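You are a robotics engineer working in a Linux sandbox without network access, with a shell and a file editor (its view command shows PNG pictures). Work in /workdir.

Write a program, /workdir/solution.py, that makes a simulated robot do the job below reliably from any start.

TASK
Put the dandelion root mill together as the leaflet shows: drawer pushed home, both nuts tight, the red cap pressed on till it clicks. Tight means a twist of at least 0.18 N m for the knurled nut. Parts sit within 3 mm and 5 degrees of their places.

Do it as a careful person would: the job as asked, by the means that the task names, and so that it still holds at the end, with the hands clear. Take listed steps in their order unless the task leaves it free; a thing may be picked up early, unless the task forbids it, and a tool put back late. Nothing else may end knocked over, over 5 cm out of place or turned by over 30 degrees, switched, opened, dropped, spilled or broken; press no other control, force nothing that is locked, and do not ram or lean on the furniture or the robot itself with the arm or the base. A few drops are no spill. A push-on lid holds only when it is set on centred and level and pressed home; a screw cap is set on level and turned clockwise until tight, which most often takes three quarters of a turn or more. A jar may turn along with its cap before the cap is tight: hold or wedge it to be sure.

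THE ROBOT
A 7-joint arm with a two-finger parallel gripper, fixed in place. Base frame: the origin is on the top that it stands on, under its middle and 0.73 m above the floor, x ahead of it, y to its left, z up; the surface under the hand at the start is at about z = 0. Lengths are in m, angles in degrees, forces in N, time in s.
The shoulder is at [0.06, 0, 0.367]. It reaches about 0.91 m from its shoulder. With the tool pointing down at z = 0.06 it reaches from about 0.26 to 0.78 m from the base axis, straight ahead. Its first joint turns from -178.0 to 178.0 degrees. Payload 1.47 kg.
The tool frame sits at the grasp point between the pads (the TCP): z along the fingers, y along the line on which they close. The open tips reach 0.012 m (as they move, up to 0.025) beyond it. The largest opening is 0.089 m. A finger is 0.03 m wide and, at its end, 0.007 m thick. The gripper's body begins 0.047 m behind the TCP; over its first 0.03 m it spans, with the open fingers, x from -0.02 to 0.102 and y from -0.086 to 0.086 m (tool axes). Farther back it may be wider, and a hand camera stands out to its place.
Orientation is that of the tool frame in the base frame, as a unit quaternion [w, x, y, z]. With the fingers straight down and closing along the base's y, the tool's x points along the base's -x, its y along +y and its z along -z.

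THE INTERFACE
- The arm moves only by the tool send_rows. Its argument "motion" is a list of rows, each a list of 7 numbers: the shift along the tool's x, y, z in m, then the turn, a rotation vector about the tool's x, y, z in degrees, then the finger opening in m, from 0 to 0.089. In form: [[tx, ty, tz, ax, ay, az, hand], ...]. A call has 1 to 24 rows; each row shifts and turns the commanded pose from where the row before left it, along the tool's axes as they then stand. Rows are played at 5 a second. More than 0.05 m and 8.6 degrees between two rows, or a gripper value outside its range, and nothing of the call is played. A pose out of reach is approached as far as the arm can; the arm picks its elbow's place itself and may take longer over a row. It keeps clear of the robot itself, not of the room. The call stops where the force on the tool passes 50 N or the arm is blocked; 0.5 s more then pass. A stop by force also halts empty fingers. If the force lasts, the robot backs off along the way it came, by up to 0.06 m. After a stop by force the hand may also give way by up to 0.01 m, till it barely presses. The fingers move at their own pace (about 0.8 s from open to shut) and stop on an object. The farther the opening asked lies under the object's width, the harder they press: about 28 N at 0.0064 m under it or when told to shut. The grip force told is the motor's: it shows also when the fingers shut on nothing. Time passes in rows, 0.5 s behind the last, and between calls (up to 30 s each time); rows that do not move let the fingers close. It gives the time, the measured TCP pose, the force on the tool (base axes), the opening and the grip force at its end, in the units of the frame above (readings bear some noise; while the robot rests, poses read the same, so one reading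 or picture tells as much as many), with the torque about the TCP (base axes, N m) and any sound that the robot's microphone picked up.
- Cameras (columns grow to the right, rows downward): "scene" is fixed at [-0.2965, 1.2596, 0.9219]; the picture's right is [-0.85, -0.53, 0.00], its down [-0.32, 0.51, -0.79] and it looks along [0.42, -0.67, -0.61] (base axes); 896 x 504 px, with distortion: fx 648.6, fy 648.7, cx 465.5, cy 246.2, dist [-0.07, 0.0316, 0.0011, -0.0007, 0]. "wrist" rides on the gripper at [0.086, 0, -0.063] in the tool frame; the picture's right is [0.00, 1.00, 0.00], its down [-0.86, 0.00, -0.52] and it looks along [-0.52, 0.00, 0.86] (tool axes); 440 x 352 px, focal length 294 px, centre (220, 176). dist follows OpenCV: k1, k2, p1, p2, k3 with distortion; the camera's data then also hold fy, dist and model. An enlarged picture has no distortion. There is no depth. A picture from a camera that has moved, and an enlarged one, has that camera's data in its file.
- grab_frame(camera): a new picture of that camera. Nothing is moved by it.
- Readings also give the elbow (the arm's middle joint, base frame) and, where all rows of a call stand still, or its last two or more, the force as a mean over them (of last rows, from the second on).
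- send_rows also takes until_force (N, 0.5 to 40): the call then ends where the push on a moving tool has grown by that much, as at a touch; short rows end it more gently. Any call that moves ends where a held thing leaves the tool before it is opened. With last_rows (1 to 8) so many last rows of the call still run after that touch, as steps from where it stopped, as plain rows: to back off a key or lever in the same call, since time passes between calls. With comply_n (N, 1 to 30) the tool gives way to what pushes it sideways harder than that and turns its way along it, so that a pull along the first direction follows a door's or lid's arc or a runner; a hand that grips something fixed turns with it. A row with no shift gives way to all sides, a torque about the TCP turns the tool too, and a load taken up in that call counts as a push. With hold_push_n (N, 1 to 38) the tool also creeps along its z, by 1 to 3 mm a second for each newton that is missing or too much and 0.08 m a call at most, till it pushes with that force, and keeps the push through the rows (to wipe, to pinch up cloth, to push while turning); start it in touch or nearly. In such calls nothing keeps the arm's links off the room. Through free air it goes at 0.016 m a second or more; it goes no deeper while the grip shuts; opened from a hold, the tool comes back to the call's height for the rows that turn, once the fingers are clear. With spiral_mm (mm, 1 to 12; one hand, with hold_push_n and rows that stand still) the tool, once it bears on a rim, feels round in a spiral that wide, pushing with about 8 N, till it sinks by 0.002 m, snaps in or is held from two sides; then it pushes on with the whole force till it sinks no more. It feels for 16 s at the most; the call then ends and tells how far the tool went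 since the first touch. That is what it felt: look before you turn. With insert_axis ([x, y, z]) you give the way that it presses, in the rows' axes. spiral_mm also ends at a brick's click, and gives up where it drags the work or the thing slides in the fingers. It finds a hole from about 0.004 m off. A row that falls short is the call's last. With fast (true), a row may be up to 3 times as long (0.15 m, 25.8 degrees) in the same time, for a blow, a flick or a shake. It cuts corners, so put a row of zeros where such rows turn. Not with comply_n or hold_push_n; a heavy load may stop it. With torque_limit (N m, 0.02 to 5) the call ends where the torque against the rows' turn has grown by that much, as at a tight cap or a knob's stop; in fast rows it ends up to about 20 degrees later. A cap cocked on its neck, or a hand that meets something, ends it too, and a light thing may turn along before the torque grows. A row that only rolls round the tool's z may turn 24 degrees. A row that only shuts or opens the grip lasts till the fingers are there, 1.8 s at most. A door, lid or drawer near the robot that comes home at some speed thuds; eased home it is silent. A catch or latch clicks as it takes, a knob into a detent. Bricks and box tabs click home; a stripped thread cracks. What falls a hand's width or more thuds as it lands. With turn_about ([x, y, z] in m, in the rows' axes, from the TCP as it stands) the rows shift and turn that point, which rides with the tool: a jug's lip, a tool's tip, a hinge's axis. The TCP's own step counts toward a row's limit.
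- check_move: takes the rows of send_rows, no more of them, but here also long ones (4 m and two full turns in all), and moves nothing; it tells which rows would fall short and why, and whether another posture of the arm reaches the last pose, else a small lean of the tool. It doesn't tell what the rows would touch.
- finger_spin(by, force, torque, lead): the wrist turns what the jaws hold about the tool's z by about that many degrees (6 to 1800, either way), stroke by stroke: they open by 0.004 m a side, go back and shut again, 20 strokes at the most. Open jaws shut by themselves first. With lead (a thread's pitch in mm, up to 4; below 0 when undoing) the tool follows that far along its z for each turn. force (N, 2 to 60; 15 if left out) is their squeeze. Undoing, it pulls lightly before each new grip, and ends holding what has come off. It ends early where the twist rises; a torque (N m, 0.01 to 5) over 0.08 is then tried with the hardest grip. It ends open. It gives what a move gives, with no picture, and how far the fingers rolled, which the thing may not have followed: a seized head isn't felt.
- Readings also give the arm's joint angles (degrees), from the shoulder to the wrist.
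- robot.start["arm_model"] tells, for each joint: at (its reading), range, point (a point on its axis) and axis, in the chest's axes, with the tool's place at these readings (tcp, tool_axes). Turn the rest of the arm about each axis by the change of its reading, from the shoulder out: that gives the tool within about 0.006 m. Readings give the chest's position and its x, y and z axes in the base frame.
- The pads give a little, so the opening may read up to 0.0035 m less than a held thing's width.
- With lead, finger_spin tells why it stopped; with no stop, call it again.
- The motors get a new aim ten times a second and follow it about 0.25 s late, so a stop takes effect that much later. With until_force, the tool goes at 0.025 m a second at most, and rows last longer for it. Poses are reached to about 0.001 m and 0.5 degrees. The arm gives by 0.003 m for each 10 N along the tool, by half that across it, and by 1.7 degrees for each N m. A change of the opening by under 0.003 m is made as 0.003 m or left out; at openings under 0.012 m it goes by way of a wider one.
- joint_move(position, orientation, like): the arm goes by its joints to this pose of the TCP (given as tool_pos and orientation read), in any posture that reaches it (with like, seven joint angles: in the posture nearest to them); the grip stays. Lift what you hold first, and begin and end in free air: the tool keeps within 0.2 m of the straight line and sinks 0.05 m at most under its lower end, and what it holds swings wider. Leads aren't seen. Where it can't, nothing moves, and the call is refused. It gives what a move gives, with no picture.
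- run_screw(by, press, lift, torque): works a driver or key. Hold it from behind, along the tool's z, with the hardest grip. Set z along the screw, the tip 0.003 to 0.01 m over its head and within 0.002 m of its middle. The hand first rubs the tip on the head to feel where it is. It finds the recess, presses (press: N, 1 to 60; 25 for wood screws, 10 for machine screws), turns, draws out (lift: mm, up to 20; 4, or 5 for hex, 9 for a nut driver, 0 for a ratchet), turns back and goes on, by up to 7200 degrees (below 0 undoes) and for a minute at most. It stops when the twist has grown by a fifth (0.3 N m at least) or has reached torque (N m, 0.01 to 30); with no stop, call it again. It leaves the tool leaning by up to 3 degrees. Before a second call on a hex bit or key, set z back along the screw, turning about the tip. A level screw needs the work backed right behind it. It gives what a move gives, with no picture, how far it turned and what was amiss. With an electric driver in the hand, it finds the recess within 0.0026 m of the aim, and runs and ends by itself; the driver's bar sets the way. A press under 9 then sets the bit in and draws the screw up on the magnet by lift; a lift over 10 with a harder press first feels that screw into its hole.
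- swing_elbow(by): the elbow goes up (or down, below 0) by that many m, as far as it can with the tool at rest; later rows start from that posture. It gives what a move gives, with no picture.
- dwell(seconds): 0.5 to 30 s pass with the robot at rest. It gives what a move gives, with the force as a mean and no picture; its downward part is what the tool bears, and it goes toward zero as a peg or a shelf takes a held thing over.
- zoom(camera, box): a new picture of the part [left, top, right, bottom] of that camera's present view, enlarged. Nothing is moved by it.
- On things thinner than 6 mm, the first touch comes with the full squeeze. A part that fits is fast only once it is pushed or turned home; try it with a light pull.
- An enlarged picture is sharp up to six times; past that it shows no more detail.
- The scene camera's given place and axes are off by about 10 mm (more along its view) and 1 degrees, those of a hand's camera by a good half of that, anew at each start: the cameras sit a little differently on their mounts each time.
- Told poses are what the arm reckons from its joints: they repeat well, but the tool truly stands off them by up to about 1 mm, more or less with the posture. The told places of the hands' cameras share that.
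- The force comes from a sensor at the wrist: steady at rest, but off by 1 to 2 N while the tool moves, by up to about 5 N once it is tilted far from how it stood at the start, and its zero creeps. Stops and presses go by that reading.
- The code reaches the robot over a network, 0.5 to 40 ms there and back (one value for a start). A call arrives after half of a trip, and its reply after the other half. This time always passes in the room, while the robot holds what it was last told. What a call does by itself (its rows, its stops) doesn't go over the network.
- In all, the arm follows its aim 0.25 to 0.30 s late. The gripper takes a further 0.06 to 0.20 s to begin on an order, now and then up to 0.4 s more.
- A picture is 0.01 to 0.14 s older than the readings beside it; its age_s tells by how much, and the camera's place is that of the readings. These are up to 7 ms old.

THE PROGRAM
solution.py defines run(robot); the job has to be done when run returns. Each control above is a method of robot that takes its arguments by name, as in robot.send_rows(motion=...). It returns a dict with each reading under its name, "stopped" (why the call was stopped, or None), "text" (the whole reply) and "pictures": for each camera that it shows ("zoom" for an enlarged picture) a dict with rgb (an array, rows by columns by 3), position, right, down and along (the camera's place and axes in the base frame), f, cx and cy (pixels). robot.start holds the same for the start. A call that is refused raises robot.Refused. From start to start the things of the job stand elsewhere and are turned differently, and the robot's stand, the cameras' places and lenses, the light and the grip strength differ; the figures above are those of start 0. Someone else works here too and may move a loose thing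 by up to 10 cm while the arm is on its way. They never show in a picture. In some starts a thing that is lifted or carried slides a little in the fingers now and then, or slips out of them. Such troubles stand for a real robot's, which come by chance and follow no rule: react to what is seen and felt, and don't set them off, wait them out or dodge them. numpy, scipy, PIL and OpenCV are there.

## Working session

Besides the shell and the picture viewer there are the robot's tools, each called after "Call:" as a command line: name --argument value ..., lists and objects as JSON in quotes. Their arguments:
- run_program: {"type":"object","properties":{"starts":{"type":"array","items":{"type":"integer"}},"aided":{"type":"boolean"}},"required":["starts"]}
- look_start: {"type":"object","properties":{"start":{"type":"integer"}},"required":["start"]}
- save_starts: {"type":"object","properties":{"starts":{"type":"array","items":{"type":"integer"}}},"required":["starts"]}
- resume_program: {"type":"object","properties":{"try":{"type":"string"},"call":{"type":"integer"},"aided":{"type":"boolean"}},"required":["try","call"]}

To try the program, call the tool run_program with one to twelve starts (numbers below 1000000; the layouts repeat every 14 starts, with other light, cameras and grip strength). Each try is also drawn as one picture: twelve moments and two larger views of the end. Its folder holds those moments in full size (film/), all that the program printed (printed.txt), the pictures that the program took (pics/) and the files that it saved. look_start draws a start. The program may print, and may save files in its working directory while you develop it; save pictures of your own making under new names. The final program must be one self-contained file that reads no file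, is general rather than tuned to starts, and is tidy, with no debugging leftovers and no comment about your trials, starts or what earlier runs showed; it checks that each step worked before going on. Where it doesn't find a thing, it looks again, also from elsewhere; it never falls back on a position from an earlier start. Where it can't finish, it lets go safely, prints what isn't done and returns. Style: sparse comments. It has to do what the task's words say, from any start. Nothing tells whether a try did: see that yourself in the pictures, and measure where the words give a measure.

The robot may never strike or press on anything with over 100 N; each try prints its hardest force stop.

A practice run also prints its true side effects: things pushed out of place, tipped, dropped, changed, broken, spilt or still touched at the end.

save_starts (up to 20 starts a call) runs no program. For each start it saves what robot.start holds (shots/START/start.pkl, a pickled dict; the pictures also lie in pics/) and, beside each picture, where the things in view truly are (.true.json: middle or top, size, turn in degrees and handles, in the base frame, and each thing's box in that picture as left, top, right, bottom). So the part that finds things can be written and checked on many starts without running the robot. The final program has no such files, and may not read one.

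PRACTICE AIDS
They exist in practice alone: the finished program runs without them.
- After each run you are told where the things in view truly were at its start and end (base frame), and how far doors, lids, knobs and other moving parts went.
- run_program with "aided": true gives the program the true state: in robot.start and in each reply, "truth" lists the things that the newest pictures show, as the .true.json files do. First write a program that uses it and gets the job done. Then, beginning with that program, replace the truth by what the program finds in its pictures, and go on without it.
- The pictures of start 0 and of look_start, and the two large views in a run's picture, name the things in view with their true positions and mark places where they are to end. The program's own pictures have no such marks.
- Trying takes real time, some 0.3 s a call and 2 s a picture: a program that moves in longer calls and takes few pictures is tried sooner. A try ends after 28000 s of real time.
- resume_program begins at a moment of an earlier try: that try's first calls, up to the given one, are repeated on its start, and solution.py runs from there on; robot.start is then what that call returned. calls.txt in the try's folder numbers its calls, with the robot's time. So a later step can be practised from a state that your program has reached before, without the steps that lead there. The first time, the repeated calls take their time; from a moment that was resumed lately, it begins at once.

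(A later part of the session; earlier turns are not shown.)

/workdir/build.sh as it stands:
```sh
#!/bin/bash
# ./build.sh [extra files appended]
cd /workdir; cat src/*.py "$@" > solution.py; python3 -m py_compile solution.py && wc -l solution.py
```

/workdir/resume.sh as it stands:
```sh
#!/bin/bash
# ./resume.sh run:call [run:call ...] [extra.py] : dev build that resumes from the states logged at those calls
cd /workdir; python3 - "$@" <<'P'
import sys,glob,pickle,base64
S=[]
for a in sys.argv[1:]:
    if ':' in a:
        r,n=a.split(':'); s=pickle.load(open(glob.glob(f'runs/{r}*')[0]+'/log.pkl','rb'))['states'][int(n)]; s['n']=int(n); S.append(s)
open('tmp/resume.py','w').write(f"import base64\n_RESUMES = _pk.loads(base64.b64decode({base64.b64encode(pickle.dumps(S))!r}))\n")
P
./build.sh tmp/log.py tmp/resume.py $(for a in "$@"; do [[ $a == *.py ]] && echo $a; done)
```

```bash
cd /workdir && cat src/f_hands.py
```

```text
# ---------------------------------------------------------------- taking things up and setting them down

HOVER, WIDE = 80.0, 60.0


class Handling(Bench):
    """Takes things up, keeps track of how they sit in the fingers, and puts them aside."""

    def grasp_pose(self, pose, grip, side, pitch):
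        """The tool's pose on a thing; when it is pitched, the fingers' low corner takes the tips' place."""
        side += yaw_of(pose)
        tips = apply(pose, grip.point) + heading(side) * (grip.offset - pitch / 4)
        tips[2] += 15 * abs(np.sin(np.radians(pitch)))
        return tool_down(tips, side, pitch) @ at(z=-tip_depth(grip.width))

    def clear_way(self, thing, tool, opening):
        """The hand's room on its way in to a pose, where the arm can follow that way."""
        way = [tool @ at(z=-back) for back in (0, HOVER / 2, HOVER)]
        if any(self.arm.chain.solve(pose) is None for pose in way[::2]):
            return -1.0
        gaps = (opening, opening, max(opening, WIDE))
        return min(self.room(pose, gap, [thing, thing.base]) for pose, gap in zip(way, gaps))

    def best_grasp(self, thing, grips, pitches=None, suits=lambda hold, grip: True):
        """The handiest free way to grip a thing, as grip, side and pitch."""
        def effort(option):
            roll = self.arm.chain.roll(self.grasp_pose(thing.pose, *option))
            wrist = 0.2 * abs(wrap(roll - 50 * thing.misses)) + max(0, abs(roll) - 90)
            return 4 * abs(option[2]) + wrist + 10 * grips.index(option[0])

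        best = (1.5, None)
        options = [(grip, side, pitch) for grip in grips for side in grip.sides for pitch in pitches or grip.pitches]
        for option in sorted(options, key=effort):
            tool, grip = self.grasp_pose(thing.pose, *option), option[0]
            hold = inverse(tool) @ thing.pose
            if self.room(tool, grip.opening, [thing, thing.base]) < best[0] or not grip.fits(thing.model, hold):
                continue
            room = self.clear_way(thing, tool, grip.opening)
            if room > best[0] and suits(hold, grip):
                best = (room, option)
            if best[0] > 12:
                break
        return best[1]

    def inspect(self, thing):
        """Measures a thing from close by; tells whether it is about where it was thought to be."""
        view = self.picture(thing.model, thing.pose, 16)
        others = self.surroundings([thing, thing.rider])
        merit, pose, kind = self.identify(thing, [Plan(view, thing.middle, thing.model.radius + 40)], others)
        if merit < 0.45:
            pose, kind = thing.pose, thing.kind
        guesses = [pose @ at(*off) for off in crosswise(4)] + [thing.pose] * (kind is thing.kind)
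        pose, share = max((fit(kind.model, guess, [view], 1.5, kind.freedom, others) for guess in guesses), key=SHARE)
        if merit < 0.45 and share < 0.65:
            return False
        if kind is thing.kind:
            middle = kind.model.middle * (kind.period == 180)
            turned = wrap(yaw_of(pose) - yaw_of(thing.pose), kind.period) if kind.period else 0.0
            pose = at(*apply(pose, middle), yaw_of(thing.pose) + turned) @ frame(-middle)
        thing.pose, thing.kind = pose, kind
        return True

    def locate(self, thing):
        if thing.pose is None:
            self.find([thing.base], thing.base.near)
        if thing.pose is None:
            raise Trouble(f"the {thing.kind.name} wasn't found", 4)

    def take(self, thing, option):
        """Grips a thing and lifts it, unless a close look shows it otherwise than thought; tells whether it did."""
        kind, before = thing.kind, thing.pose
        self.travel(self.grasp_pose(before, *option) @ at(z=-HOVER))
        self.arm.fingers(max(option[0].opening, WIDE))
        if before[2, 3] < 30 and not self.inspect(thing.base):
            thing.misses += 1
            thing.base.lose(thing.middle)
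            return False
        if thing.base is not thing and thing.misses >= 4:
            thing.leave_base()
            thing.lose(thing.middle)
            return False
        turned = wrap(yaw_of(thing.pose) - yaw_of(before))
        if thing.kind is not kind or apart(before, thing.pose) > 8 or abs(turned) > 8:
            return False
        self.close_on(thing, self.grasp_pose(thing.pose, *option), option[0])
        self.lift()
        return True

    def close_on(self, thing, tool, grip):
        arm = self.arm
        arm.fingers(grip.opening)
        above = thing.kind.height - grip.point[2] + 8
        reached = arm.move(tool @ at(z=-max(above, 30)), step=15) and arm.move(tool, step=2.5, until_force=5)
        if reached or apart(arm.pose, tool) < 2.5:
            arm.fingers(grip.width - 8)
            if -5 < arm.gap - grip.width < 3:
                self.held, self.hold, self.width = thing, inverse(arm.pose) @ thing.pose, grip.width
                self.hold[1, 3] = (inverse(tool) @ thing.pose)[1, 3]
                return thing.leave_base()
            arm.fingers(grip.opening)
        arm.move(arm.aim @ at(z=-HOVER), step=15)
        thing.misses += 1
        raise Trouble(f"the {thing.kind.name} wasn't gripped")

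    def holding(self):
        return self.held is not None and self.arm.gap > max(self.width - 6, 1.5)

    def require_hold(self):
        if not self.holding():
            raise Trouble(f"the {self.held.kind.name} slipped out of the fingers")

    def lift(self):
        """Raises the held thing a little, and draws it out sideways if it lies under the robot's stand."""
        arm, thing = self.arm, self.held
        start = raised(arm.aim, 25 if thing.kind is SPINDLE else 8)
        out = unit((thing.middle - np.clip(thing.middle, (-100, -100, 0), (100, 180, 0))) * (1, 1, 0))
        for way in range(0, 100, 10):
            end = shifted(start, out * way)
            if all(clearance(thing.model, raised(end, up) @ self.hold, STAND, np.eye(4)) > 8 for up in (20, 45, 70)):
                break
        if not arm.follow([start, end], step=6):
            raise Trouble(f"the {thing.kind.name} didn't come up ({arm.stopped})")

    def check_hold(self):
        """Measures how the held thing sits, as it may have slid or turned; tells whether it was made out."""
        self.require_hold()
        thing, tool = self.held, self.arm.pose
        pose, others = tool @ self.hold, self.surroundings([thing])
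        view = self.picture(thing.model, pose, 12)
        pinch = tool @ at(z=tip_depth(self.width) - 6)

        def fitted(guess, slide, turn, reach, spreads):
            moved = pinch @ frame(slide, (0, turn, 0)) @ inverse(pinch)
            return fit(thing.model, moved @ guess, [view], reach, spreads, others, pinch)

        best, share = max((fitted(pose, (x, y, 0), 0, 2, (2, 2, 0.3, 0.3, 0.7, 1))
                           for x, y in crosswise(1.8) + [(-4, 0), (4, 0)]), key=SHARE)
        if share < 0.85:
            slides = [(0, 0, z) for z in range(0, 37 if thing.kind is SPINDLE else 13, 4)] + [(-5, 0, 3), (5, 0, 3)]
            slid = [fitted(best, slide, turn, 3, (4, 1, 4, 0.5, 8, 0.5)) for slide in slides for turn in (0, -8, 8)]
            loose, loose_share = max(slid, key=SHARE)
            if loose_share > share + 0.1:
                best, share = loose, loose_share
        if share > 0.5:
            self.hold = inverse(tool) @ best
        return share > 0.5

    def let_go(self, back=HOVER):
        """Opens the fingers a little and draws them off the thing."""
        arm, thing = self.arm, self.held
        thing.pose = arm.pose @ self.hold
        self.held = None
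        arm.fingers(self.width + 9)
        arm.move(arm.aim @ at(z=-back), step=12)
        arm.rest()

    def free_spots(self, thing, reach=600):
        """Poses on the bench in front of the mill, away from other things, with the nearest to the thing first."""
        chain, middle, kind = self.arm.chain, thing.model.middle * (1, 1, 0), thing.kind
        places = apply(self.mill.pose, [(x, y, 0) for x in range(-270, 331, 30) for y in range(-280, 61, 30)])
        places = [p for p in places if 290 < np.linalg.norm(p - chain.hub) < reach]
        keep_off = self.fixtures + self.taken_spots + self.bodies([thing])
        if not self.drawer.fitted:
            keep_off.append((DRAWER_WAY, self.mill.pose))
        # It is turned so that the wrist can reach each grip that may come next.
        if kind is kind.part:
            next_sides = (0, 180) if kind.period == 360 else ()
        else:
            next_sides = [grip.sides[0] for grip in (*kind.rightings, *kind.grips) if kind.period]
        yaws = [yaw for yaw in range(0, 360, 15) if all(abs(wrap(yaw + side)) < 100 for side in next_sides)]
        for margin in (45, 25):
            for place in sorted(places, key=lambda p: np.linalg.norm(p - thing.middle)):
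                poses = [at(*place[:2], 0, chain.bearing(place) + yaw) @ frame(-middle) for yaw in yaws]
                pose = min(poses, key=lambda p: abs(chain.roll(p @ inverse(self.hold))))
                if min(clearance(thing.model, pose, *other) for other in keep_off) > margin:
                    yield pose

    def set_down(self, tool, back=HOVER):
        """Lowers the held thing from just above a pose till it touches, and lets go unless that came too soon."""
        arm = self.arm
        if arm.move(raised(tool, 6), step=4, until_force=4):
            arm.move(raised(tool, -4), step=1, until_force=3)
        self.require_hold()
        if arm.pose[2, 3] - tool[2, 3] > 12:
            self.taken_spots.append((UNKNOWN, at(*apply(arm.pose @ self.hold, self.held.model.middle)[:2])))
            raise Trouble(f"something lies where the {self.held.kind.name} was to go")
        self.let_go(back)

    def put_aside(self):
        """Sets the held thing down on a free spot within easy reach, or else where it was taken from."""
        thing = self.held
        spots = (pose for pose in self.free_spots(thing)
                 if self.clear_way(thing, pose @ inverse(self.hold), self.width + SLACK) > 12)
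        pose = next(spots, thing.pose)
        self.travel(raised(pose, 30) @ inverse(self.hold))
        self.check_hold()
        self.set_down(pose @ inverse(self.hold))
        thing.pose = upright(thing.pose)

    def stand_up(self, grip):
        """Turns the held, fallen thing past its tipping point and lets it settle on a free spot."""
        thing, chain = self.held, self.arm.chain
        turned = tool_down((0, 0, 0), 0) @ frame(turn=grip.turn)
        body, tips = apply(turned @ self.hold, thing.model.cloud), apply(turned, hand(round(self.width + 9)).cloud)
        turned = shifted(turned, -body.mean(0) * (1, 1, 0) - UP * min(body[:, 2].min(), tips[:, 2].min() - 1.5))
        for pose in self.free_spots(thing, 680):
            place = apply(pose, thing.model.middle) * (1, 1, 0)
            spot = at(*place, chain.bearing(place))
            above, tool = spot @ tool_down((-60, 0, 110), 0), spot @ turned
            way = [above, tool] + [raised(tool @ at(z=-25), up) for up in (0, 50, 100)]
            if all(chain.solve(p) is not None and self.room(p, self.width + 9, [thing]) > 20 for p in way):
                self.travel(above)
                self.travel(raised(tool, 25))
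                self.set_down(tool, 25)
                thing.lose(place)
                return self.travel(raised(above, 80))
        raise Trouble(f"there is no room to stand the {thing.kind.name} up")

    def shift(self, thing, hemmed_in=False):
        """Moves a thing to a free spot, with a leaning hand if need be; without room, its neighbour goes first."""
        for _ in range(5):
            self.locate(thing)
            grips = (thing.kind.spare_grips + thing.kind.grips) * (thing.base is thing)
            cramped = [way for grip in grips for way in grip.cramped()]
            option = (self.best_grasp(thing, grips, LEANS) or self.best_grasp(thing, cramped, LEANS)
                      or self.best_grasp(thing, thing.kind.askew_grips(), LEANS))
            if option is not None and self.take(thing, option):
                return self.put_aside()
            if option is None:
                movable = [t for t in self.loose
                           if t is not thing and t.pose is not None and t.kind.grips and not t.fitted]
                gaps = [clearance(thing.model, thing.pose, t.model, t.pose) for t in movable]
                if hemmed_in or min(gaps, default=FAR) > 50:
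                    thing.base.lose(thing.middle)
                    break
                return self.shift(movable[int(np.argmin(gaps))], True)
        raise Trouble(f"the {thing.kind.name} can't be reached")
```

```bash
cd /workdir && cat src/g_mill.py
```

```text
# ---------------------------------------------------------------- the job

SPINDLE_SEAT, NUT_SEAT, PLAY, TIGHT, TRIES = 66.0, 136.0, 2.8, 0.26, 10
DROOP = frame((0, 0, 0.7), (0, 4, 0))
ON_STUD = (0.3, 0.3, 5, FIXED, FIXED, FIXED)


class Assembly(Handling):
    """The leaflet's steps. Seats are poses in the mill's frame."""

    def __init__(self, robot):
        super().__init__(robot)
        self.drawer, self.holder, self.hopper, self.bridge = Thing(DRAWER), Thing(HOLDER), Thing(HOPPER), Thing(BRIDGE)
        self.crank, self.burr, self.nuts = Thing(CRANK), Thing(BURR), [Thing(NUT), Thing(NUT)]
        self.collar, self.cap, self.spindle = Thing(COLLAR), Thing(CAP), Thing(SPINDLE)
        self.loose = [self.drawer, self.holder, self.hopper, self.bridge, self.crank, self.burr, *self.nuts,
                      self.collar, self.cap]
        self.things += self.loose + [self.spindle]
        self.spindle.base, self.holder.rider = self.holder, self.spindle
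        self.nut_tools, self.tip, self.clicks_before_cap = {}, at(z=SPINDLE_SEAT), 0
        self.todo = [
            ("finding the mill", self.locate_mill),
            ("finding the parts", self.survey),
            ("the drawer in its slot", self.slide_drawer_in),
            ("the drawer pushed home", self.push_drawer_home),
            ("the ring burr", lambda: self.stack(self.burr, at(z=SOCKET), 8)),
            ("the spindle", lambda: self.stack(self.spindle, at(z=SPINDLE_SEAT), 29)),
            ("the hopper", lambda: self.stack(self.hopper, at(z=DECK), 100, 5)),
            ("the bridge", self.fit_bridge),
            ("the left nut", lambda: self.start_nut(self.nuts[0], -STUD_X)),
            ("the left nut run down", lambda: self.run_down(self.nuts[0])),
            ("the right nut", lambda: self.start_nut(self.nuts[1], STUD_X)),
            ("both nuts tight", self.tighten_nuts),
            ("the collar", lambda: self.stack(self.collar, at(z=148), 39)),
            ("the crank", self.fit_crank),
            ("the cap", lambda: self.stack(self.cap, at(z=179.5), 7.5)),
            ("the cap pressed on", self.press_cap),
            ("the crank in line with the bridge", self.aim_crank)]

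    def survey(self):
        self.find([thing for thing in self.loose if not thing.fitted and (thing.kind is not HOLDER or thing.rider)])

    def seatings(self, thing, hold, width, seat, rise):
        """The turns of a seat in the base frame that the hand can serve with this hold; the handiest come first."""
        def effort(pose):
            tool = pose @ inverse(hold)
            room = min(self.room(raised(tool, up), width + 9, [thing]) for up in (0, rise / 2, rise))
            reached = all(self.arm.chain.solve(p) is not None for p in (tool, raised(tool, rise), tool @ at(z=-HOVER)))
            return abs(self.arm.chain.roll(tool)) + 6 * max(0, 12 - room) if reached and room > 0.5 else np.inf

        rolled = thing is self.spindle and thing.near is not None
        poses = [seat @ at(yaw=yaw) for yaw in range(0, 360, 15 if rolled else thing.kind.part.period or 15)]
        rated = sorted(((effort(pose), k) for k, pose in enumerate(poses)))
        return [poses[k] for cost, k in rated if cost < np.inf]

    def fetch(self, thing, seat, rise):
        """Takes a thing up, after standing it up or moving it if need be; gives the seat as turned to suit the grip."""
        def suits(hold, grip):
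            hold = hold @ thing.kind.rest
            return not thing.kind.period or self.seatings(thing, hold, grip.width, self.mill.pose @ seat, rise)

        for _ in range(12):
            if self.held is thing:
                break
            self.locate(thing)
            kind = thing.kind
            option = self.best_grasp(thing, kind.grips, suits=suits) or self.best_grasp(thing, kind.rightings)
            if option is None:
                self.shift(thing)
            elif self.take(thing, option) and kind.rightings:
                self.stand_up(option[0])
        if self.held is not thing:
            raise Trouble(f"the {thing.kind.name} couldn't be taken up")
        rest = thing.kind.rest
        self.hold, thing.pose, thing.kind = self.hold @ rest, thing.pose @ rest, thing.kind.part
        seats = self.seatings(thing, self.hold, self.width, self.mill.pose @ seat, rise)
        if not seats:
            raise Trouble(f"the {thing.kind.name} can't reach its seat in this grip")
        return inverse(self.mill.pose) @ seats[0]

    def line_up(self, thing, seat, rise):
        """Brings a thing over its seat; gives the seat's pose as the camera shows it from there."""
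        seat = self.fetch(thing, seat, rise)
        self.travel(self.mill.pose @ raised(seat, rise) @ inverse(self.hold))
        if not self.check_hold():
            raise Trouble(f"the {thing.kind.name} couldn't be made out in the fingers")
        mill = self.measure_mill()
        pose = mill @ seat
        if thing in (self.collar, self.crank, self.cap):
            tip = self.measure_tip(mill)
            turn = wrap(yaw_of(tip) - yaw_of(pose), 90) if thing is self.crank else 0.0
            pose = at(*tip[:2, 3], pose[2, 3], yaw_of(pose) + turn)
        if self.room(pose @ inverse(self.hold), self.width + 9, [thing]) < 0:
            raise Trouble(f"the {thing.kind.name} has slid in the fingers")
        return pose

    def measure_mill(self):
        """The mill's pose as the camera shows it from here, which takes out the arm's own errors."""
        others = self.surroundings([self.mill])
        mill, share = fit(IRONWORK, self.mill.pose, [self.picture()], 2.5, (3, 3, 1, FIXED, FIXED, 1), others)
        return mill if share > 0.4 else self.mill.pose

    def measure_tip(self, mill):
        """Where the spindle's tip stands and how its square is turned; where it is hidden, as it was last seen."""
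        pose, others = mill @ self.tip, self.surroundings([self.spindle])
        view = self.picture(SPINDLE_TIP, pose, 8)
        if view.shows(apply(pose, ring_of(3.5, 113) + ring_of(2, 121)), others).mean() < 0.9:
            return pose
        tip, share = max((fit(SPINDLE_TIP, pose @ at(*off, 0, yaw), [view], 2, (2, 2, FIXED, FIXED, FIXED, 10), others)
                          for yaw in (0, -22, 22, 45) for off in crosswise(1.5)), key=SHARE)
        if share > 0.6:
            self.tip = inverse(mill) @ tip
        return mill @ self.tip

    def height_over(self, seat):
        return (inverse(seat) @ self.arm.pose @ self.hold)[2, 3]

    def strayed(self, seat):
        return np.linalg.norm((inverse(seat) @ self.arm.pose @ self.hold)[:2, 3]) > 4

    def ease(self, zero):
        """Gives way to what pushes the hand."""
        self.arm.dwell()
        push = self.arm.force - zero
        if np.linalg.norm(push) > 2:
            self.arm.move(shifted(self.arm.aim, push * (0.15, 0.15, 0.25)))

    def lower(self, seat, entry, tolerance=3):
        """Lowers the held thing onto its seat, feeling round for the hole wherever it catches on a rim."""
        arm, thing = self.arm, self.held
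        arm.move(raised(seat, entry + 4) @ inverse(self.hold), step=4, until_force=5)
        arm.rest()
        zero = arm.force
        for force in (4, 8, 8, 8, 8, 8):
            height = self.height_over(seat)
            arm.move(raised(arm.aim, -height - 1.5), step=1.2, until_force=force)
            if self.height_over(seat) > max(tolerance, height - 1.5):
                self.check_hold()
                if self.height_over(seat) > tolerance and not self.strayed(seat):
                    arm.feel_round()
            self.ease(zero)
            if self.strayed(seat):
                break
            if self.height_over(seat) < tolerance and self.holding():
                return
        arm.move(raised(arm.aim, entry + 10 - self.height_over(seat)), step=4, until_force=15)
        raise Trouble(f"the {thing.kind.name} didn't go down on its seat")

    def sound(self, seat, entry):
        """Feels for a seat along the line of sight: the camera sees a thing that is held aslant only from the side."""
        along = unit(self.arm.aim[:3, 2] * (1, 1, 0))
        for pose in (shifted(seat, off * along) for off in (0, 3, -3, 6, -6)):
            way = [raised(self.arm.aim, 3), raised(pose, entry - 3) @ inverse(self.hold)]
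            self.arm.follow(way, step=3, until_force=6)
            self.arm.move(raised(pose, entry - 16) @ inverse(self.hold), step=0.6, until_force=4)
            if self.height_over(pose) < entry - 13:
                return pose
        return seat

    def measure(self, thing, pose, spreads):
        """A fitted thing's pose in close pictures, or None. Looks from elsewhere while it seems to be off its seat."""
        top, side, seen = apply(pose, thing.model.middle), azimuth(self.arm.pose[:3, 0]), None
        for turn in (0, 70, -70):
            if turn and not self.look_at(top, (200, 260), (0, -15), [side + turn + k for k in (0, -20, 20)]):
                continue
            view, others = self.picture(thing.model, pose, 10), self.surroundings([thing])
            fitted, share = max((fit(thing.model, raised(pose, up), [view], 2.5, spreads, others)
                                 for up in (0, -2.5, 2.5, 6)), key=SHARE)
            if share > 0.5:
                seen = fitted
                if apart(seen, pose) < PLAY:
                    break
        return seen

    def confirm(self, thing, pose):
        """Checks in a picture that a thing sits on its seat."""
        seen = self.measure(thing, pose, (1, 1, 1.5, 1, 1.5, 3))
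        if seen is None or apart(seen, pose) > PLAY:
            thing.lose(pose[:3, 3])
            thing.pose = seen
            raise Trouble(f"the {thing.kind.name} isn't on its seat")
        thing.pose, thing.fitted = pose, True

    def stack(self, thing, seat, entry, short=0.0):
        """Sets a thing on a seat that it starts to pass onto at the height `entry` over it."""
        pose = self.line_up(thing, raised(seat, short), entry + 20)
        if thing is self.spindle and lean_of(self.hold) < 140:
            self.lower(self.sound(pose, entry), entry - 20)
        else:
            self.lower(pose, entry)
        self.let_go()
        self.confirm(thing, raised(pose, -short))

    def slide_drawer_in(self):
        """Enters the drawer on a slope, which takes it over low things that lie before the mill."""
        arm, drawer = self.arm, self.drawer
        way = [frame((0, y, 15.2 - 0.123 * (y + 52)), (-7, 0, 0)) for y in (-152, -130, -111)] + [at(0, -88, FOOT + 3)]
        for thing in self.loose[1:]:
            if thing.pose is None:
                continue
            if min(clearance(drawer.model, self.mill.pose @ pose, thing.model, thing.pose) for pose in way) < 3:
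                self.shift(thing)
        mill = self.line_up(drawer, way[0], 40) @ inverse(way[0])
        poses = [mill @ pose @ inverse(self.hold) for pose in way]
        if not (arm.move(poses[0], step=4, until_force=5) and arm.follow(poses[1:], step=2.5, turn=1.5, until_force=6)):
            arm.move(poses[0], step=8)
            raise Trouble("the drawer caught on its way in")
        arm.move(raised(poses[-1], -4), step=1, until_force=3)
        self.let_go()
        drawer.fitted = True

    def push_drawer_home(self):
        arm, drawer = self.arm, self.drawer
        home = self.mill.pose @ at(0, -50, FOOT)
        inward = home[:3, 1]
        arm.fingers(0)
        for side, reach in ((-90, 15), (0, 7), (180, 7)):
            end = home @ tool_down((0, -27 - reach, 15), side) @ at(z=-tip_depth(0))
            start = shifted(end, -55 * inward)
            if all(arm.chain.solve(pose) is not None and self.room(pose, 0, [drawer]) > 3 for pose in (start, end)):
                break
        self.travel(raised(start, 30))
        if not arm.move(start, step=4, until_force=5):
            raise Trouble("something lies before the drawer")
        zero = arm.force
        arm.move(shifted(end, -6 * inward), step=4, until_force=25)
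        for force in (15, 38):
            arm.dwell()
            missing = float(np.clip(force - (zero - arm.force) @ inward, 2, 40))
            arm.move(shifted(end, force / 2 * inward), step=1, until_force=missing)
            arm.dwell()
            if (end - arm.pose)[:3, 3] @ inward < 1.8:
                break
        arm.follow([shifted(end, -15 * inward), raised(shifted(end, -35 * inward), 70)], step=12)
        seen = self.measure(drawer, home, (1, 5, 0.3, 0.3, 0.3, 2))
        if seen is None or apart(seen, home) > PLAY:
            raise Trouble("the drawer isn't home")
        drawer.pose = home

    def fit_bridge(self):
        """Draws the bridge to the left against its studs, as the crank's weight leans the spindle to the right."""
        pose = self.line_up(self.bridge, at(z=128), 79)
        self.lower(pose, 59)
        self.arm.move(shifted(self.arm.aim, -3 * self.mill.pose[:3, 0]), step=0.4, until_force=5)
        self.let_go()
        self.confirm(self.bridge, shifted(pose, -0.7 * self.mill.pose[:3, 0]))

    def start_nut(self, nut, x):
        """Sets a nut on its stud and gives it the first turns."""
        arm = self.arm
        pose = self.line_up(nut, at(x, 0, NUT_SEAT), 35)
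        if 180 - lean_of(self.hold) > 2 or abs(self.hold[0, 3]) > 3.5:
            raise Trouble("the nut has slid in the fingers")
        self.lower(pose, STUD_TOP - NUT_SEAT, 10)
        self.held = None
        arm.spin(720, TIGHT)
        nut.pose, nut.fitted, self.nut_tools[nut] = pose, True, arm.pose
        if self.nut_height(nut) is None and self.measure(nut, raised(pose, 4), ON_STUD) is None:
            nut.lose(pose[:3, 3])
            raise Trouble("the nut isn't on its stud")

    def nut_height(self, nut):
        """How far a nut stands over its seat, or None where it isn't seen on its stud."""
        seat = self.measure_mill() @ inverse(self.mill.pose) @ nut.pose
        view, others = self.picture(nut.model, raised(seat, 3), 10), self.surroundings([nut])
        seen, share = max((fit(nut.model, raised(seat, up), [view], 2, ON_STUD, others)
                           for up in (0, 2, 4, 6, 8)), key=SHARE)
        return seen[2, 3] - seat[2, 3] if share > 0.5 else None

    def turn_nut(self, nut, by, twist=TIGHT):
        """Goes back to a nut if need be and turns it; tells whether it came tight."""
        arm, tool = self.arm, self.nut_tools[nut]
        if apart(arm.pose, tool) > 1:
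            arm.fingers(38)
            self.travel(raised(tool, 25))
            if not arm.move(tool, step=3, until_force=5):
                raise Trouble("the fingers didn't get round the nut")
        tight = arm.spin(by, twist)
        self.nut_tools[nut] = raised(arm.pose, max(0.0, NUT_SEAT + 29 - arm.pose[2, 3]))
        return tight

    def run_down(self, nut):
        """Leaves the first nut just short of the bridge: tightened alone it would lever the far end up."""
        for _ in range(8):
            height = self.nut_height(nut)
            if height is not None and height < 1.1:
                return
            if self.turn_nut(nut, 180 if height is None else 360 * min(height - 0.6, 2.4)):
                self.turn_nut(nut, -360)
        raise Trouble("the nut doesn't run down its stud")

    def tighten_nuts(self):
        """Tightens the nuts in turn. Weak fingers slip sooner, so less is asked then, but always more than 0.18 N m."""
        for nut in (self.nuts[1], self.nuts[0], self.nuts[1]):
            if not any(self.turn_nut(nut, 900, twist) for twist in (TIGHT, TIGHT, TIGHT, 0.23, 0.21)):
                raise Trouble("a nut doesn't come tight")
            height = self.nut_height(nut)
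            if height is None or height > 2.5:
                self.turn_nut(nut, -360)
                raise Trouble("a nut binds above its seat")
        self.arm.move(raised(self.arm.aim, 60), step=15)

    def turn_crank(self):
        """Turns the held crank about the spindle till it points to the right, along the bridge."""
        pose = self.arm.aim @ self.hold
        turn = wrap(yaw_of(self.mill.pose) - yaw_of(self.arm.pose @ self.hold))
        self.arm.move(pose @ at(yaw=turn) @ inverse(self.hold), turn=2, torque_limit=0.6)

    def fit_crank(self):
        if self.held is None:
            self.look_at(apply(self.mill.pose @ self.tip, (0, 0, 105)), (170, 220), (0, -15))
            self.measure_tip(self.measure_mill())
        pose = self.line_up(self.crank, at(z=164), 43)
        self.lower(pose, 23)
        self.turn_crank()
        self.let_go()
        self.tip, self.clicks_before_cap = at(*self.tip[:3, 3]), self.arm.clicks
        self.confirm(self.crank, at(*pose[:3, 3], yaw_of(self.mill.pose)) @ DROOP)

    def press_cap(self):
        """Presses the cap with the shut finger tips, ever harder and always straight down, till it clicks."""
        arm = self.arm
        tool = tool_down(apply(self.cap.pose, (0, 0, 17)), azimuth(arm.aim[:3, 0])) @ at(z=-tip_depth(0))
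        if arm.clicks == self.clicks_before_cap:
            arm.fingers(0)
            self.travel(raised(tool, 15))
            zero = arm.force
            arm.move(raised(tool, -3), step=2, until_force=3)
            for _ in range(12):
                push = arm.force - zero
                if arm.clicks > self.clicks_before_cap or push[2] > 41:
                    break
                arm.move(shifted(arm.aim, 0.15 * push * (1, 1, 0) - 2.5 * UP))
            arm.follow([tool, raised(tool, 50)], step=10)
        if arm.clicks == self.clicks_before_cap:
            raise Trouble("the cap didn't click")

    def aim_crank(self):
        """Checks that the crank still points along the bridge, and turns it back where it doesn't."""
        crank = self.crank
        for _ in range(3):
            self.look_at(crank.middle, (230, 280), (-15, 0))
            view, others = self.picture(crank.model, crank.pose, 25), self.surroundings([crank])
            guesses = [upright(crank.pose, 164) @ at(yaw=yaw) @ DROOP for yaw in range(-42, 43, 6)]
            seen, share = max((fit(crank.model, guess, [view], 3, (1, 1, 1, 1, 2, 10), others) for guess in guesses),
                              key=SHARE)
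            if share < 0.4:
                raise Trouble("the crank couldn't be made out")
            crank.pose = at(*crank.pose[:2, 3], 164, yaw_of(seen))
            if abs(wrap(yaw_of(seen) - yaw_of(self.mill.pose))) < 2:
                return
            option = self.best_grasp(crank, CRANK.grips)
            if option is not None:
                self.travel(self.grasp_pose(crank.pose, *option) @ at(z=-45))
                self.close_on(crank, self.grasp_pose(crank.pose, *option), option[0])
                self.turn_crank()
                self.let_go()
        raise Trouble("the crank doesn't stay in line")

    def recover(self):
        """Empties the hand after a step has gone wrong, and notes where a lost thing fell."""
        arm, thing = self.arm, self.held
        arm.rest()
        if thing is not None and not self.holding():
            self.held = None
            thing.lose(apply(arm.pose @ self.hold, thing.model.middle))
        elif thing is not None and thing.kind is not SPINDLE:
            self.put_aside()
        self.straighten()

    def put_spindle_back(self):
        if self.held is self.spindle:
            for pose in self.seatings(self.spindle, self.hold, self.width, raised(self.holder.pose, 12), 30)[:1]:
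                self.travel(raised(pose, 30) @ inverse(self.hold))
                self.check_hold()
                self.lower(pose, 8)
                self.let_go()

    def build(self):
        failures = 0
        while self.todo and failures < TRIES:
            try:
                if failures:
                    self.recover()
                self.todo[0][1]()
                del self.todo[0]
                failures = 0
            except Exception as trouble:
                failures += getattr(trouble, "weight", 1)
                print(f"{self.todo[0][0]}: {trouble}")
        for step in (self.recover, self.put_spindle_back) * bool(self.todo) + (self.withdraw,):
            with suppress(Exception):
                step()
        print("Not done: " + "; ".join(name for name, _ in self.todo) if self.todo else "The mill is put together.")


def run(robot):
    Assembly(robot).build()
```

```bash
cd /workdir && ./resume.sh 045_start100:419 && cat brief.sh && cat tmp/log.py | head -80
```

```text
2050 solution.py
#!/bin/bash
# ./brief.sh run : the log without its routine lines
grep -vE "inspect True pic [0-9]+ share (0\.[7-9]|1\.)[^F]*$|  grip |lowered|F!$|nut pic [0-9]+ share (0\.[7-9]|1\.)|seen pic [0-9]+ share (0\.[7-9]|1\.)|tip pic [0-9]+ share (0\.[7-9]|1\.)|mill pic [0-9]+ share (0\.[6-9]|1\.)|hold True pic [0-9]+ share (0\.[7-9]|1\.)[0-9]+ \[[^]]*\] turn \[-?0(\.[0-9])? -?0(\.[0-9])? -?0(\.[0-9])?\]|fingers rolled: [0-9.]+ \| strokes: [0-9]+$" /workdir/runs/$1*/log.txt | cut -c1-${2:-210}


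# ======== dev logging (not part of the final program)
import pickle as _pk, re as _re, traceback as _tb, time as _time, sys as _sys
np.set_printoptions(precision=1, suppress=True, linewidth=200)
_L = open('log.txt', 'w'); _PICS = []; _S = dict(n=0, A=None, pic=None)
def _log(*a):
    print(_re.sub(r'(?<=\S) +', ' ', ' '.join(map(str, (_S['n'], *a)))).replace('[ ', '[').replace(' ]', ']').replace('-0. ', '0 ').replace('-0.]', '0]').replace('0. ', '0 ').replace('0.]', '0]'), file=_L, flush=True)
_KNOWN = ('clock', 'tool_pos', 'orientation', 'ft_force', 'ft_torque', 'finger_gap', 'finger_force', 'joint angles', 'elbow', 'chest', 'joints allow', 'mean force', 'out of reach, approached as far as the arm can: row 1')
class _Spy:
    def __init__(s, r): s._r = r; s.start = r.start; s.Refused = r.Refused
    def __getattr__(s, name):
        f = getattr(s._r, name)
        def g(**k):
            _S['n'] += 1
            out = f(**k); A = _S['A']; _S['t'] = out.get('clock', _S.get('t'))
            if name in ('zoom', 'grab_frame'):
                _S['pic'] = _S['n']
                if out.get('truth'): _S['truth'] = out['truth']
                return out
            extra = ' | '.join(l for l in out['text'].split('\n') if l.strip() and not l.startswith(_KNOWN))
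            opts = {a: b for a, b in k.items() if a not in ('motion', 'position', 'orientation', 'like', 'seconds')}
            p = np.array(out['tool_pos']) * 1000
            if A is not None and A.mill.pose is not None: p = apply(inverse(A.mill.pose), p)
            for a, b in (('the force on the tool changed by as much as was asked', 'FORCE'), ("; the commanded pose now lies on the row's line, as far along as the tool got", '')):
                extra = extra.replace(a, b)
            F = np.array(out['ft_force'])
            if A is not None and A.mill.pose is not None: F = F @ A.mill.pose[:3, :3]
            extra = _re.sub(r'stopped in row \d+: FORCE', 'F!', extra); opts.pop('insert_axis', 0)
            if abs(out['joint angles'][2]) > 45 and name != 'dwell': _log('  elbow', name, np.array(out['joint angles']))
            opts = {a: round(b, 1) if isinstance(b, float) and b > 1 else b for a, b in opts.items() if a not in ('lead', 'force', 'torque')}
            extra = extra.replace('stopped: the twist at the wrist rose to the torque asked for', 'TIGHT').replace('stopped in row 1: it sank and bears again, or is held from two sides; the commanded pose is now the measured one', 'SANK').replace('the tool went since the first touch', 'went')
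            if name != 'swing_elbow' and (set(opts) - {'until_force', 'like'} or extra or np.linalg.norm(F) > 3.5):
                _log(f"  {name[:6]}{len(k.get('motion', '')) or ''} {','.join(f'{a[:5]}={b}' for a, b in opts.items())} m={p} F={F} Tz={out['ft_torque'][2]} g={out['finger_gap']*1000:.1f} {extra[:420]}")
            return out
        return g
def _d(a, b):
    d = inverse(a) @ b; return f"{d[:3,3]} {rotvec(d)}"
def _wrap(cls, name, after=None, say=1):
    f = getattr(cls, name)
    def g(self, *a, **k):
        names = [x.kind.name for x in a if isinstance(x, Thing)]
        if say and name in ('shift', 'put_aside', 'find', 'recover', 'stand_up'): _log(name, *names)
        st = dict(hold=self.hold, pose=a[0].pose if names else None)
        r = f(self, *a, **k)
        if after: after(self, a, r, st)
        return r
    setattr(cls, name, g)
_fit = fit
_BEST = {}
def fit(model, pose, views, reach=4.0, spreads=FLAT, others=(), about=None):
    r = _fit(model, pose, views, reach, spreads, others, about)
    f = _sys._getframe(1)
    while f.f_code.co_name in ('<genexpr>', '<listcomp>', 'fitted'): f = f.f_back
    who = f.f_code.co_name
    if who not in ('rate', 'find_mill', 'find_leaflet'):
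        A = _S['A']; key = _S['pic']
        if key not in _BEST or r[1] > _BEST[key]['share']:
            _BEST[key] = dict(n=key, who=who, pic=dict(views[0].picture), mount=views[0].mount.copy(), before=_BEST.get(key, dict(before=pose))['before'], after=r[0], share=r[1],
                          model=([k for k, v in globals().items() if v is model or getattr(v, 'model', None) is model] + [f'{k}.falls[{i}]' for k, v in globals().items() if isinstance(v, Kind) for i, f in enumerate(v.falls) if f.model is model])[:1], tool=A.arm.pose, gap=A.arm.gap)
    return r
def _last(): 
    b = _BEST.get(_S['pic']); return f"pic {b['n']} share {b['share']:.2f}" if b else f"pic {_S['pic']} nofit"
def _m(s, p):
    if p is None: return None
    d = inverse(s.mill.pose) @ p; return f"{d[:3,3]} yaw {yaw_of(d):.1f} lean {lean_of(d):.1f}"
for _n in ('stack', 'shift', 'put_aside', 'find', 'start_nut', 'run_down', 'tighten_nuts', 'fit_crank', 'set_cap', 'press_cap', 'aim_crank', 'slide_drawer_in', 'push_drawer_home', 'recover', 'stand_up'):
    if hasattr(Assembly, _n): _wrap(Assembly, _n, (lambda s, a, r, st: _log('    found', *[(t.kind.name, round(lean_of(t.kind.rest)), _m(s, t.pose)) for t in a[0] if len(a[0]) < 3 or t.pose is None])) if _n == 'find' else None)
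_wrap(Assembly, 'inspect', lambda s, a, r, st: _log('    inspect', r, _last(), _d(st['pose'], a[0].pose), f'FALL {lean_of(a[0].kind.rest):.0f}' if a[0].kind is not a[0].kind.part else ''), 0)
_wrap(Assembly, 'close_on', lambda s, a, r, st: _log('    grip', s.hold[:3, 3], 'gap', round(s.arm.gap, 1), 'q', s.arm.joints[[2, 6]]), 0)
_wrap(Assembly, 'check_hold', lambda s, a, r, st: _log('    hold', r, _last(), s.hold[:3, 3], 'turn', rotvec(s.hold @ inverse(st['hold'])), 'gap', round(s.arm.gap, 1), 'q', s.arm.joints[[2, 6]]), 0)
_wrap(Assembly, 'measure_mill', lambda s, a, r, st: _log('    mill', _last(), _m(s, r)) if _BEST[_S['pic']]['share'] < 0.6 or apart(r, s.mill.pose) > 0.8 else 0, 0)
_wrap(Assembly, 'measure_tip', lambda s, a, r, st: _log('    tip', _last(), _m(s, r)), 0)
_wrap(Assembly, 'measure', lambda s, a, r, st: _log('    seen', _last(), _m(s, r)), 0)
_wrap(Assembly, 'nut_height', lambda s, a, r, st: _log('    nut', _last(), r and round(r, 2)), 0)
_wrap(Assembly, 'lower', lambda s, a, r, st: _log('    lowered', _m(s, s.arm.pose @ s.hold)), 0)
_wrap(Assembly, 'locate_mill', lambda s, a, r, st: _log('    mill', s.mill.pose[:3, 3], round(yaw_of(s.mill.pose), 1), 'mount', s.mount[:3, 3], rotvec(s.mount)))
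_wrap(Assembly, 'mosaic', lambda s, a, r, st: _PICS.append(dict(n=_S['n'], pic=dict(r.picture), tool=s.arm.pose, gap=s.arm.gap)), 0)
_STATES = {}
def _state(A):
```

Call:
resume_program --try "045_start100" --call 419

```text
start 100: the program ran to its end; ended at 1325 s after 162 calls; force stops 0; side effects: none; picture: runs/046_start100/film.png
truly, at the start (base frame, m): grounds drawer middle [0.312, 0.133, 0.024], turned 157.0 degrees; ring burr middle [0.772, 0.16, 0.011], turned -78.0 degrees; burr spindle middle [0.538, 0.352, 0.073], turned 7.0 degrees; mill hopper middle [0.16, 0.406, 0.023], turned 25.0 degrees; bearing bridge middle [0.531, 0.239, 0.01], turned 28.0 degrees; spacer collar middle [0.008, 0.283, 0.008], turned -77.0 degrees; mill crank middle [0.654, 0.368, 0.017], turned 119.0 degrees; knurled nut middle [0.692, 0.239, 0.008], turned -32.0 degrees; knurled nut middle [0.466, 0.101, 0.008], turned -10.0 degrees; spindle cap middle [0.088, 0.31, 0.009], turned 91.0 degrees; lettuce sign middle [-0.075, 0.359, 0.038], turned 0.0 degrees; flower sign middle [-0.075, 0.415, 0.038], turned 0.0 degrees; lettuce heart middle [-0.07, 0.242, 0.014], turned 84.0 degrees
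truly, at the end (base frame, m): grounds drawer middle [0.37, 0.353, 0.034], turned 0.0 degrees; ring burr middle [0.371, 0.372, 0.085], turned -60.0 degrees; burr spindle middle [0.37, 0.372, 0.127], turned -89.0 degrees; mill hopper middle [0.371, 0.373, 0.105], turned -6.0 degrees; bearing bridge middle [0.369, 0.372, 0.138], turned 0.0 degrees; spacer collar middle [0.369, 0.372, 0.156], turned -139.0 degrees; mill crank middle [0.41, 0.372, 0.179], turned 1.0 degrees; knurled nut middle [0.323, 0.372, 0.144], turned -128.0 degrees; knurled nut middle [0.417, 0.372, 0.144], turned -7.0 degrees; spindle cap middle [0.37, 0.372, 0.188], turned 57.0 degrees; spindle holder middle [0.538, 0.357, 0.01], turned 5.0 degrees; mill leaflet middle [0.686, 0.56, 0.133], turned 1.0 degrees
The mill is put together.
```

```bash
cd /workdir && ./brief.sh 046_start100 170 | head -50
```

```text
420 == the crank (t=0 real=0)
424 find
487 found ('crank', 77, '[263.1 -85.4 -0.2] yaw 25.0 lean 1.4')
491 inspect True pic 491 share 0.62 [-0.6 -1.4 0] [-0.9 1.1 0.7] FALL 77
495 grip [-26.6 77.8 27.6] gap 23.5 q [-17.4 -1.6]
496 stand_up
509 find
516 found ('crank', 0, '[308.9 -167.3 -0.4] yaw 108.5 lean 0.0')
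525 grip [0.1 0 26.3] gap 22.0 q [-18.7 77.8]
539 send_r17 torqu=0.6 m=[3. -0.7 189.4] F=[-0.4 -1. -0.8] Tz=0.0 g=22.0 
543 == the cap (t=1271 real=336)
544 elbow send_rows [27.1 1.8 56.8 161.4 -5.3 18. 9.5]
545 elbow send_rows [32.3 -0.5 52.8 115. 0.4 65.6 5.4]
554 grip [-1. 0 28.1] gap 17.7 q [-0.2 8.9]
568 == the cap pressed on (t=1310 real=369)
573 send_r1 m=[-0.5 0.7 221.3] F=[-1. -1.5 3.2] Tz=0.01 g=0.0 
574 send_r1 m=[-0.4 0.5 221.1] F=[-2.7 -2.2 8.5] Tz=-0.01 g=0.0 
575 send_r1 m=[-0.5 0.8 220.9] F=[-3.4 -4.2 12.1] Tz=-0.01 g=0.0 
576 send_r1 m=[-0.9 0.1 219.6] F=[-3.5 -3.7 13.6] Tz=-0.01 g=0.0 heard: snap
577 == the crank in line with the bridge (t=1321 real=381)
581 end t 1324.7 real 384 MB 239
```

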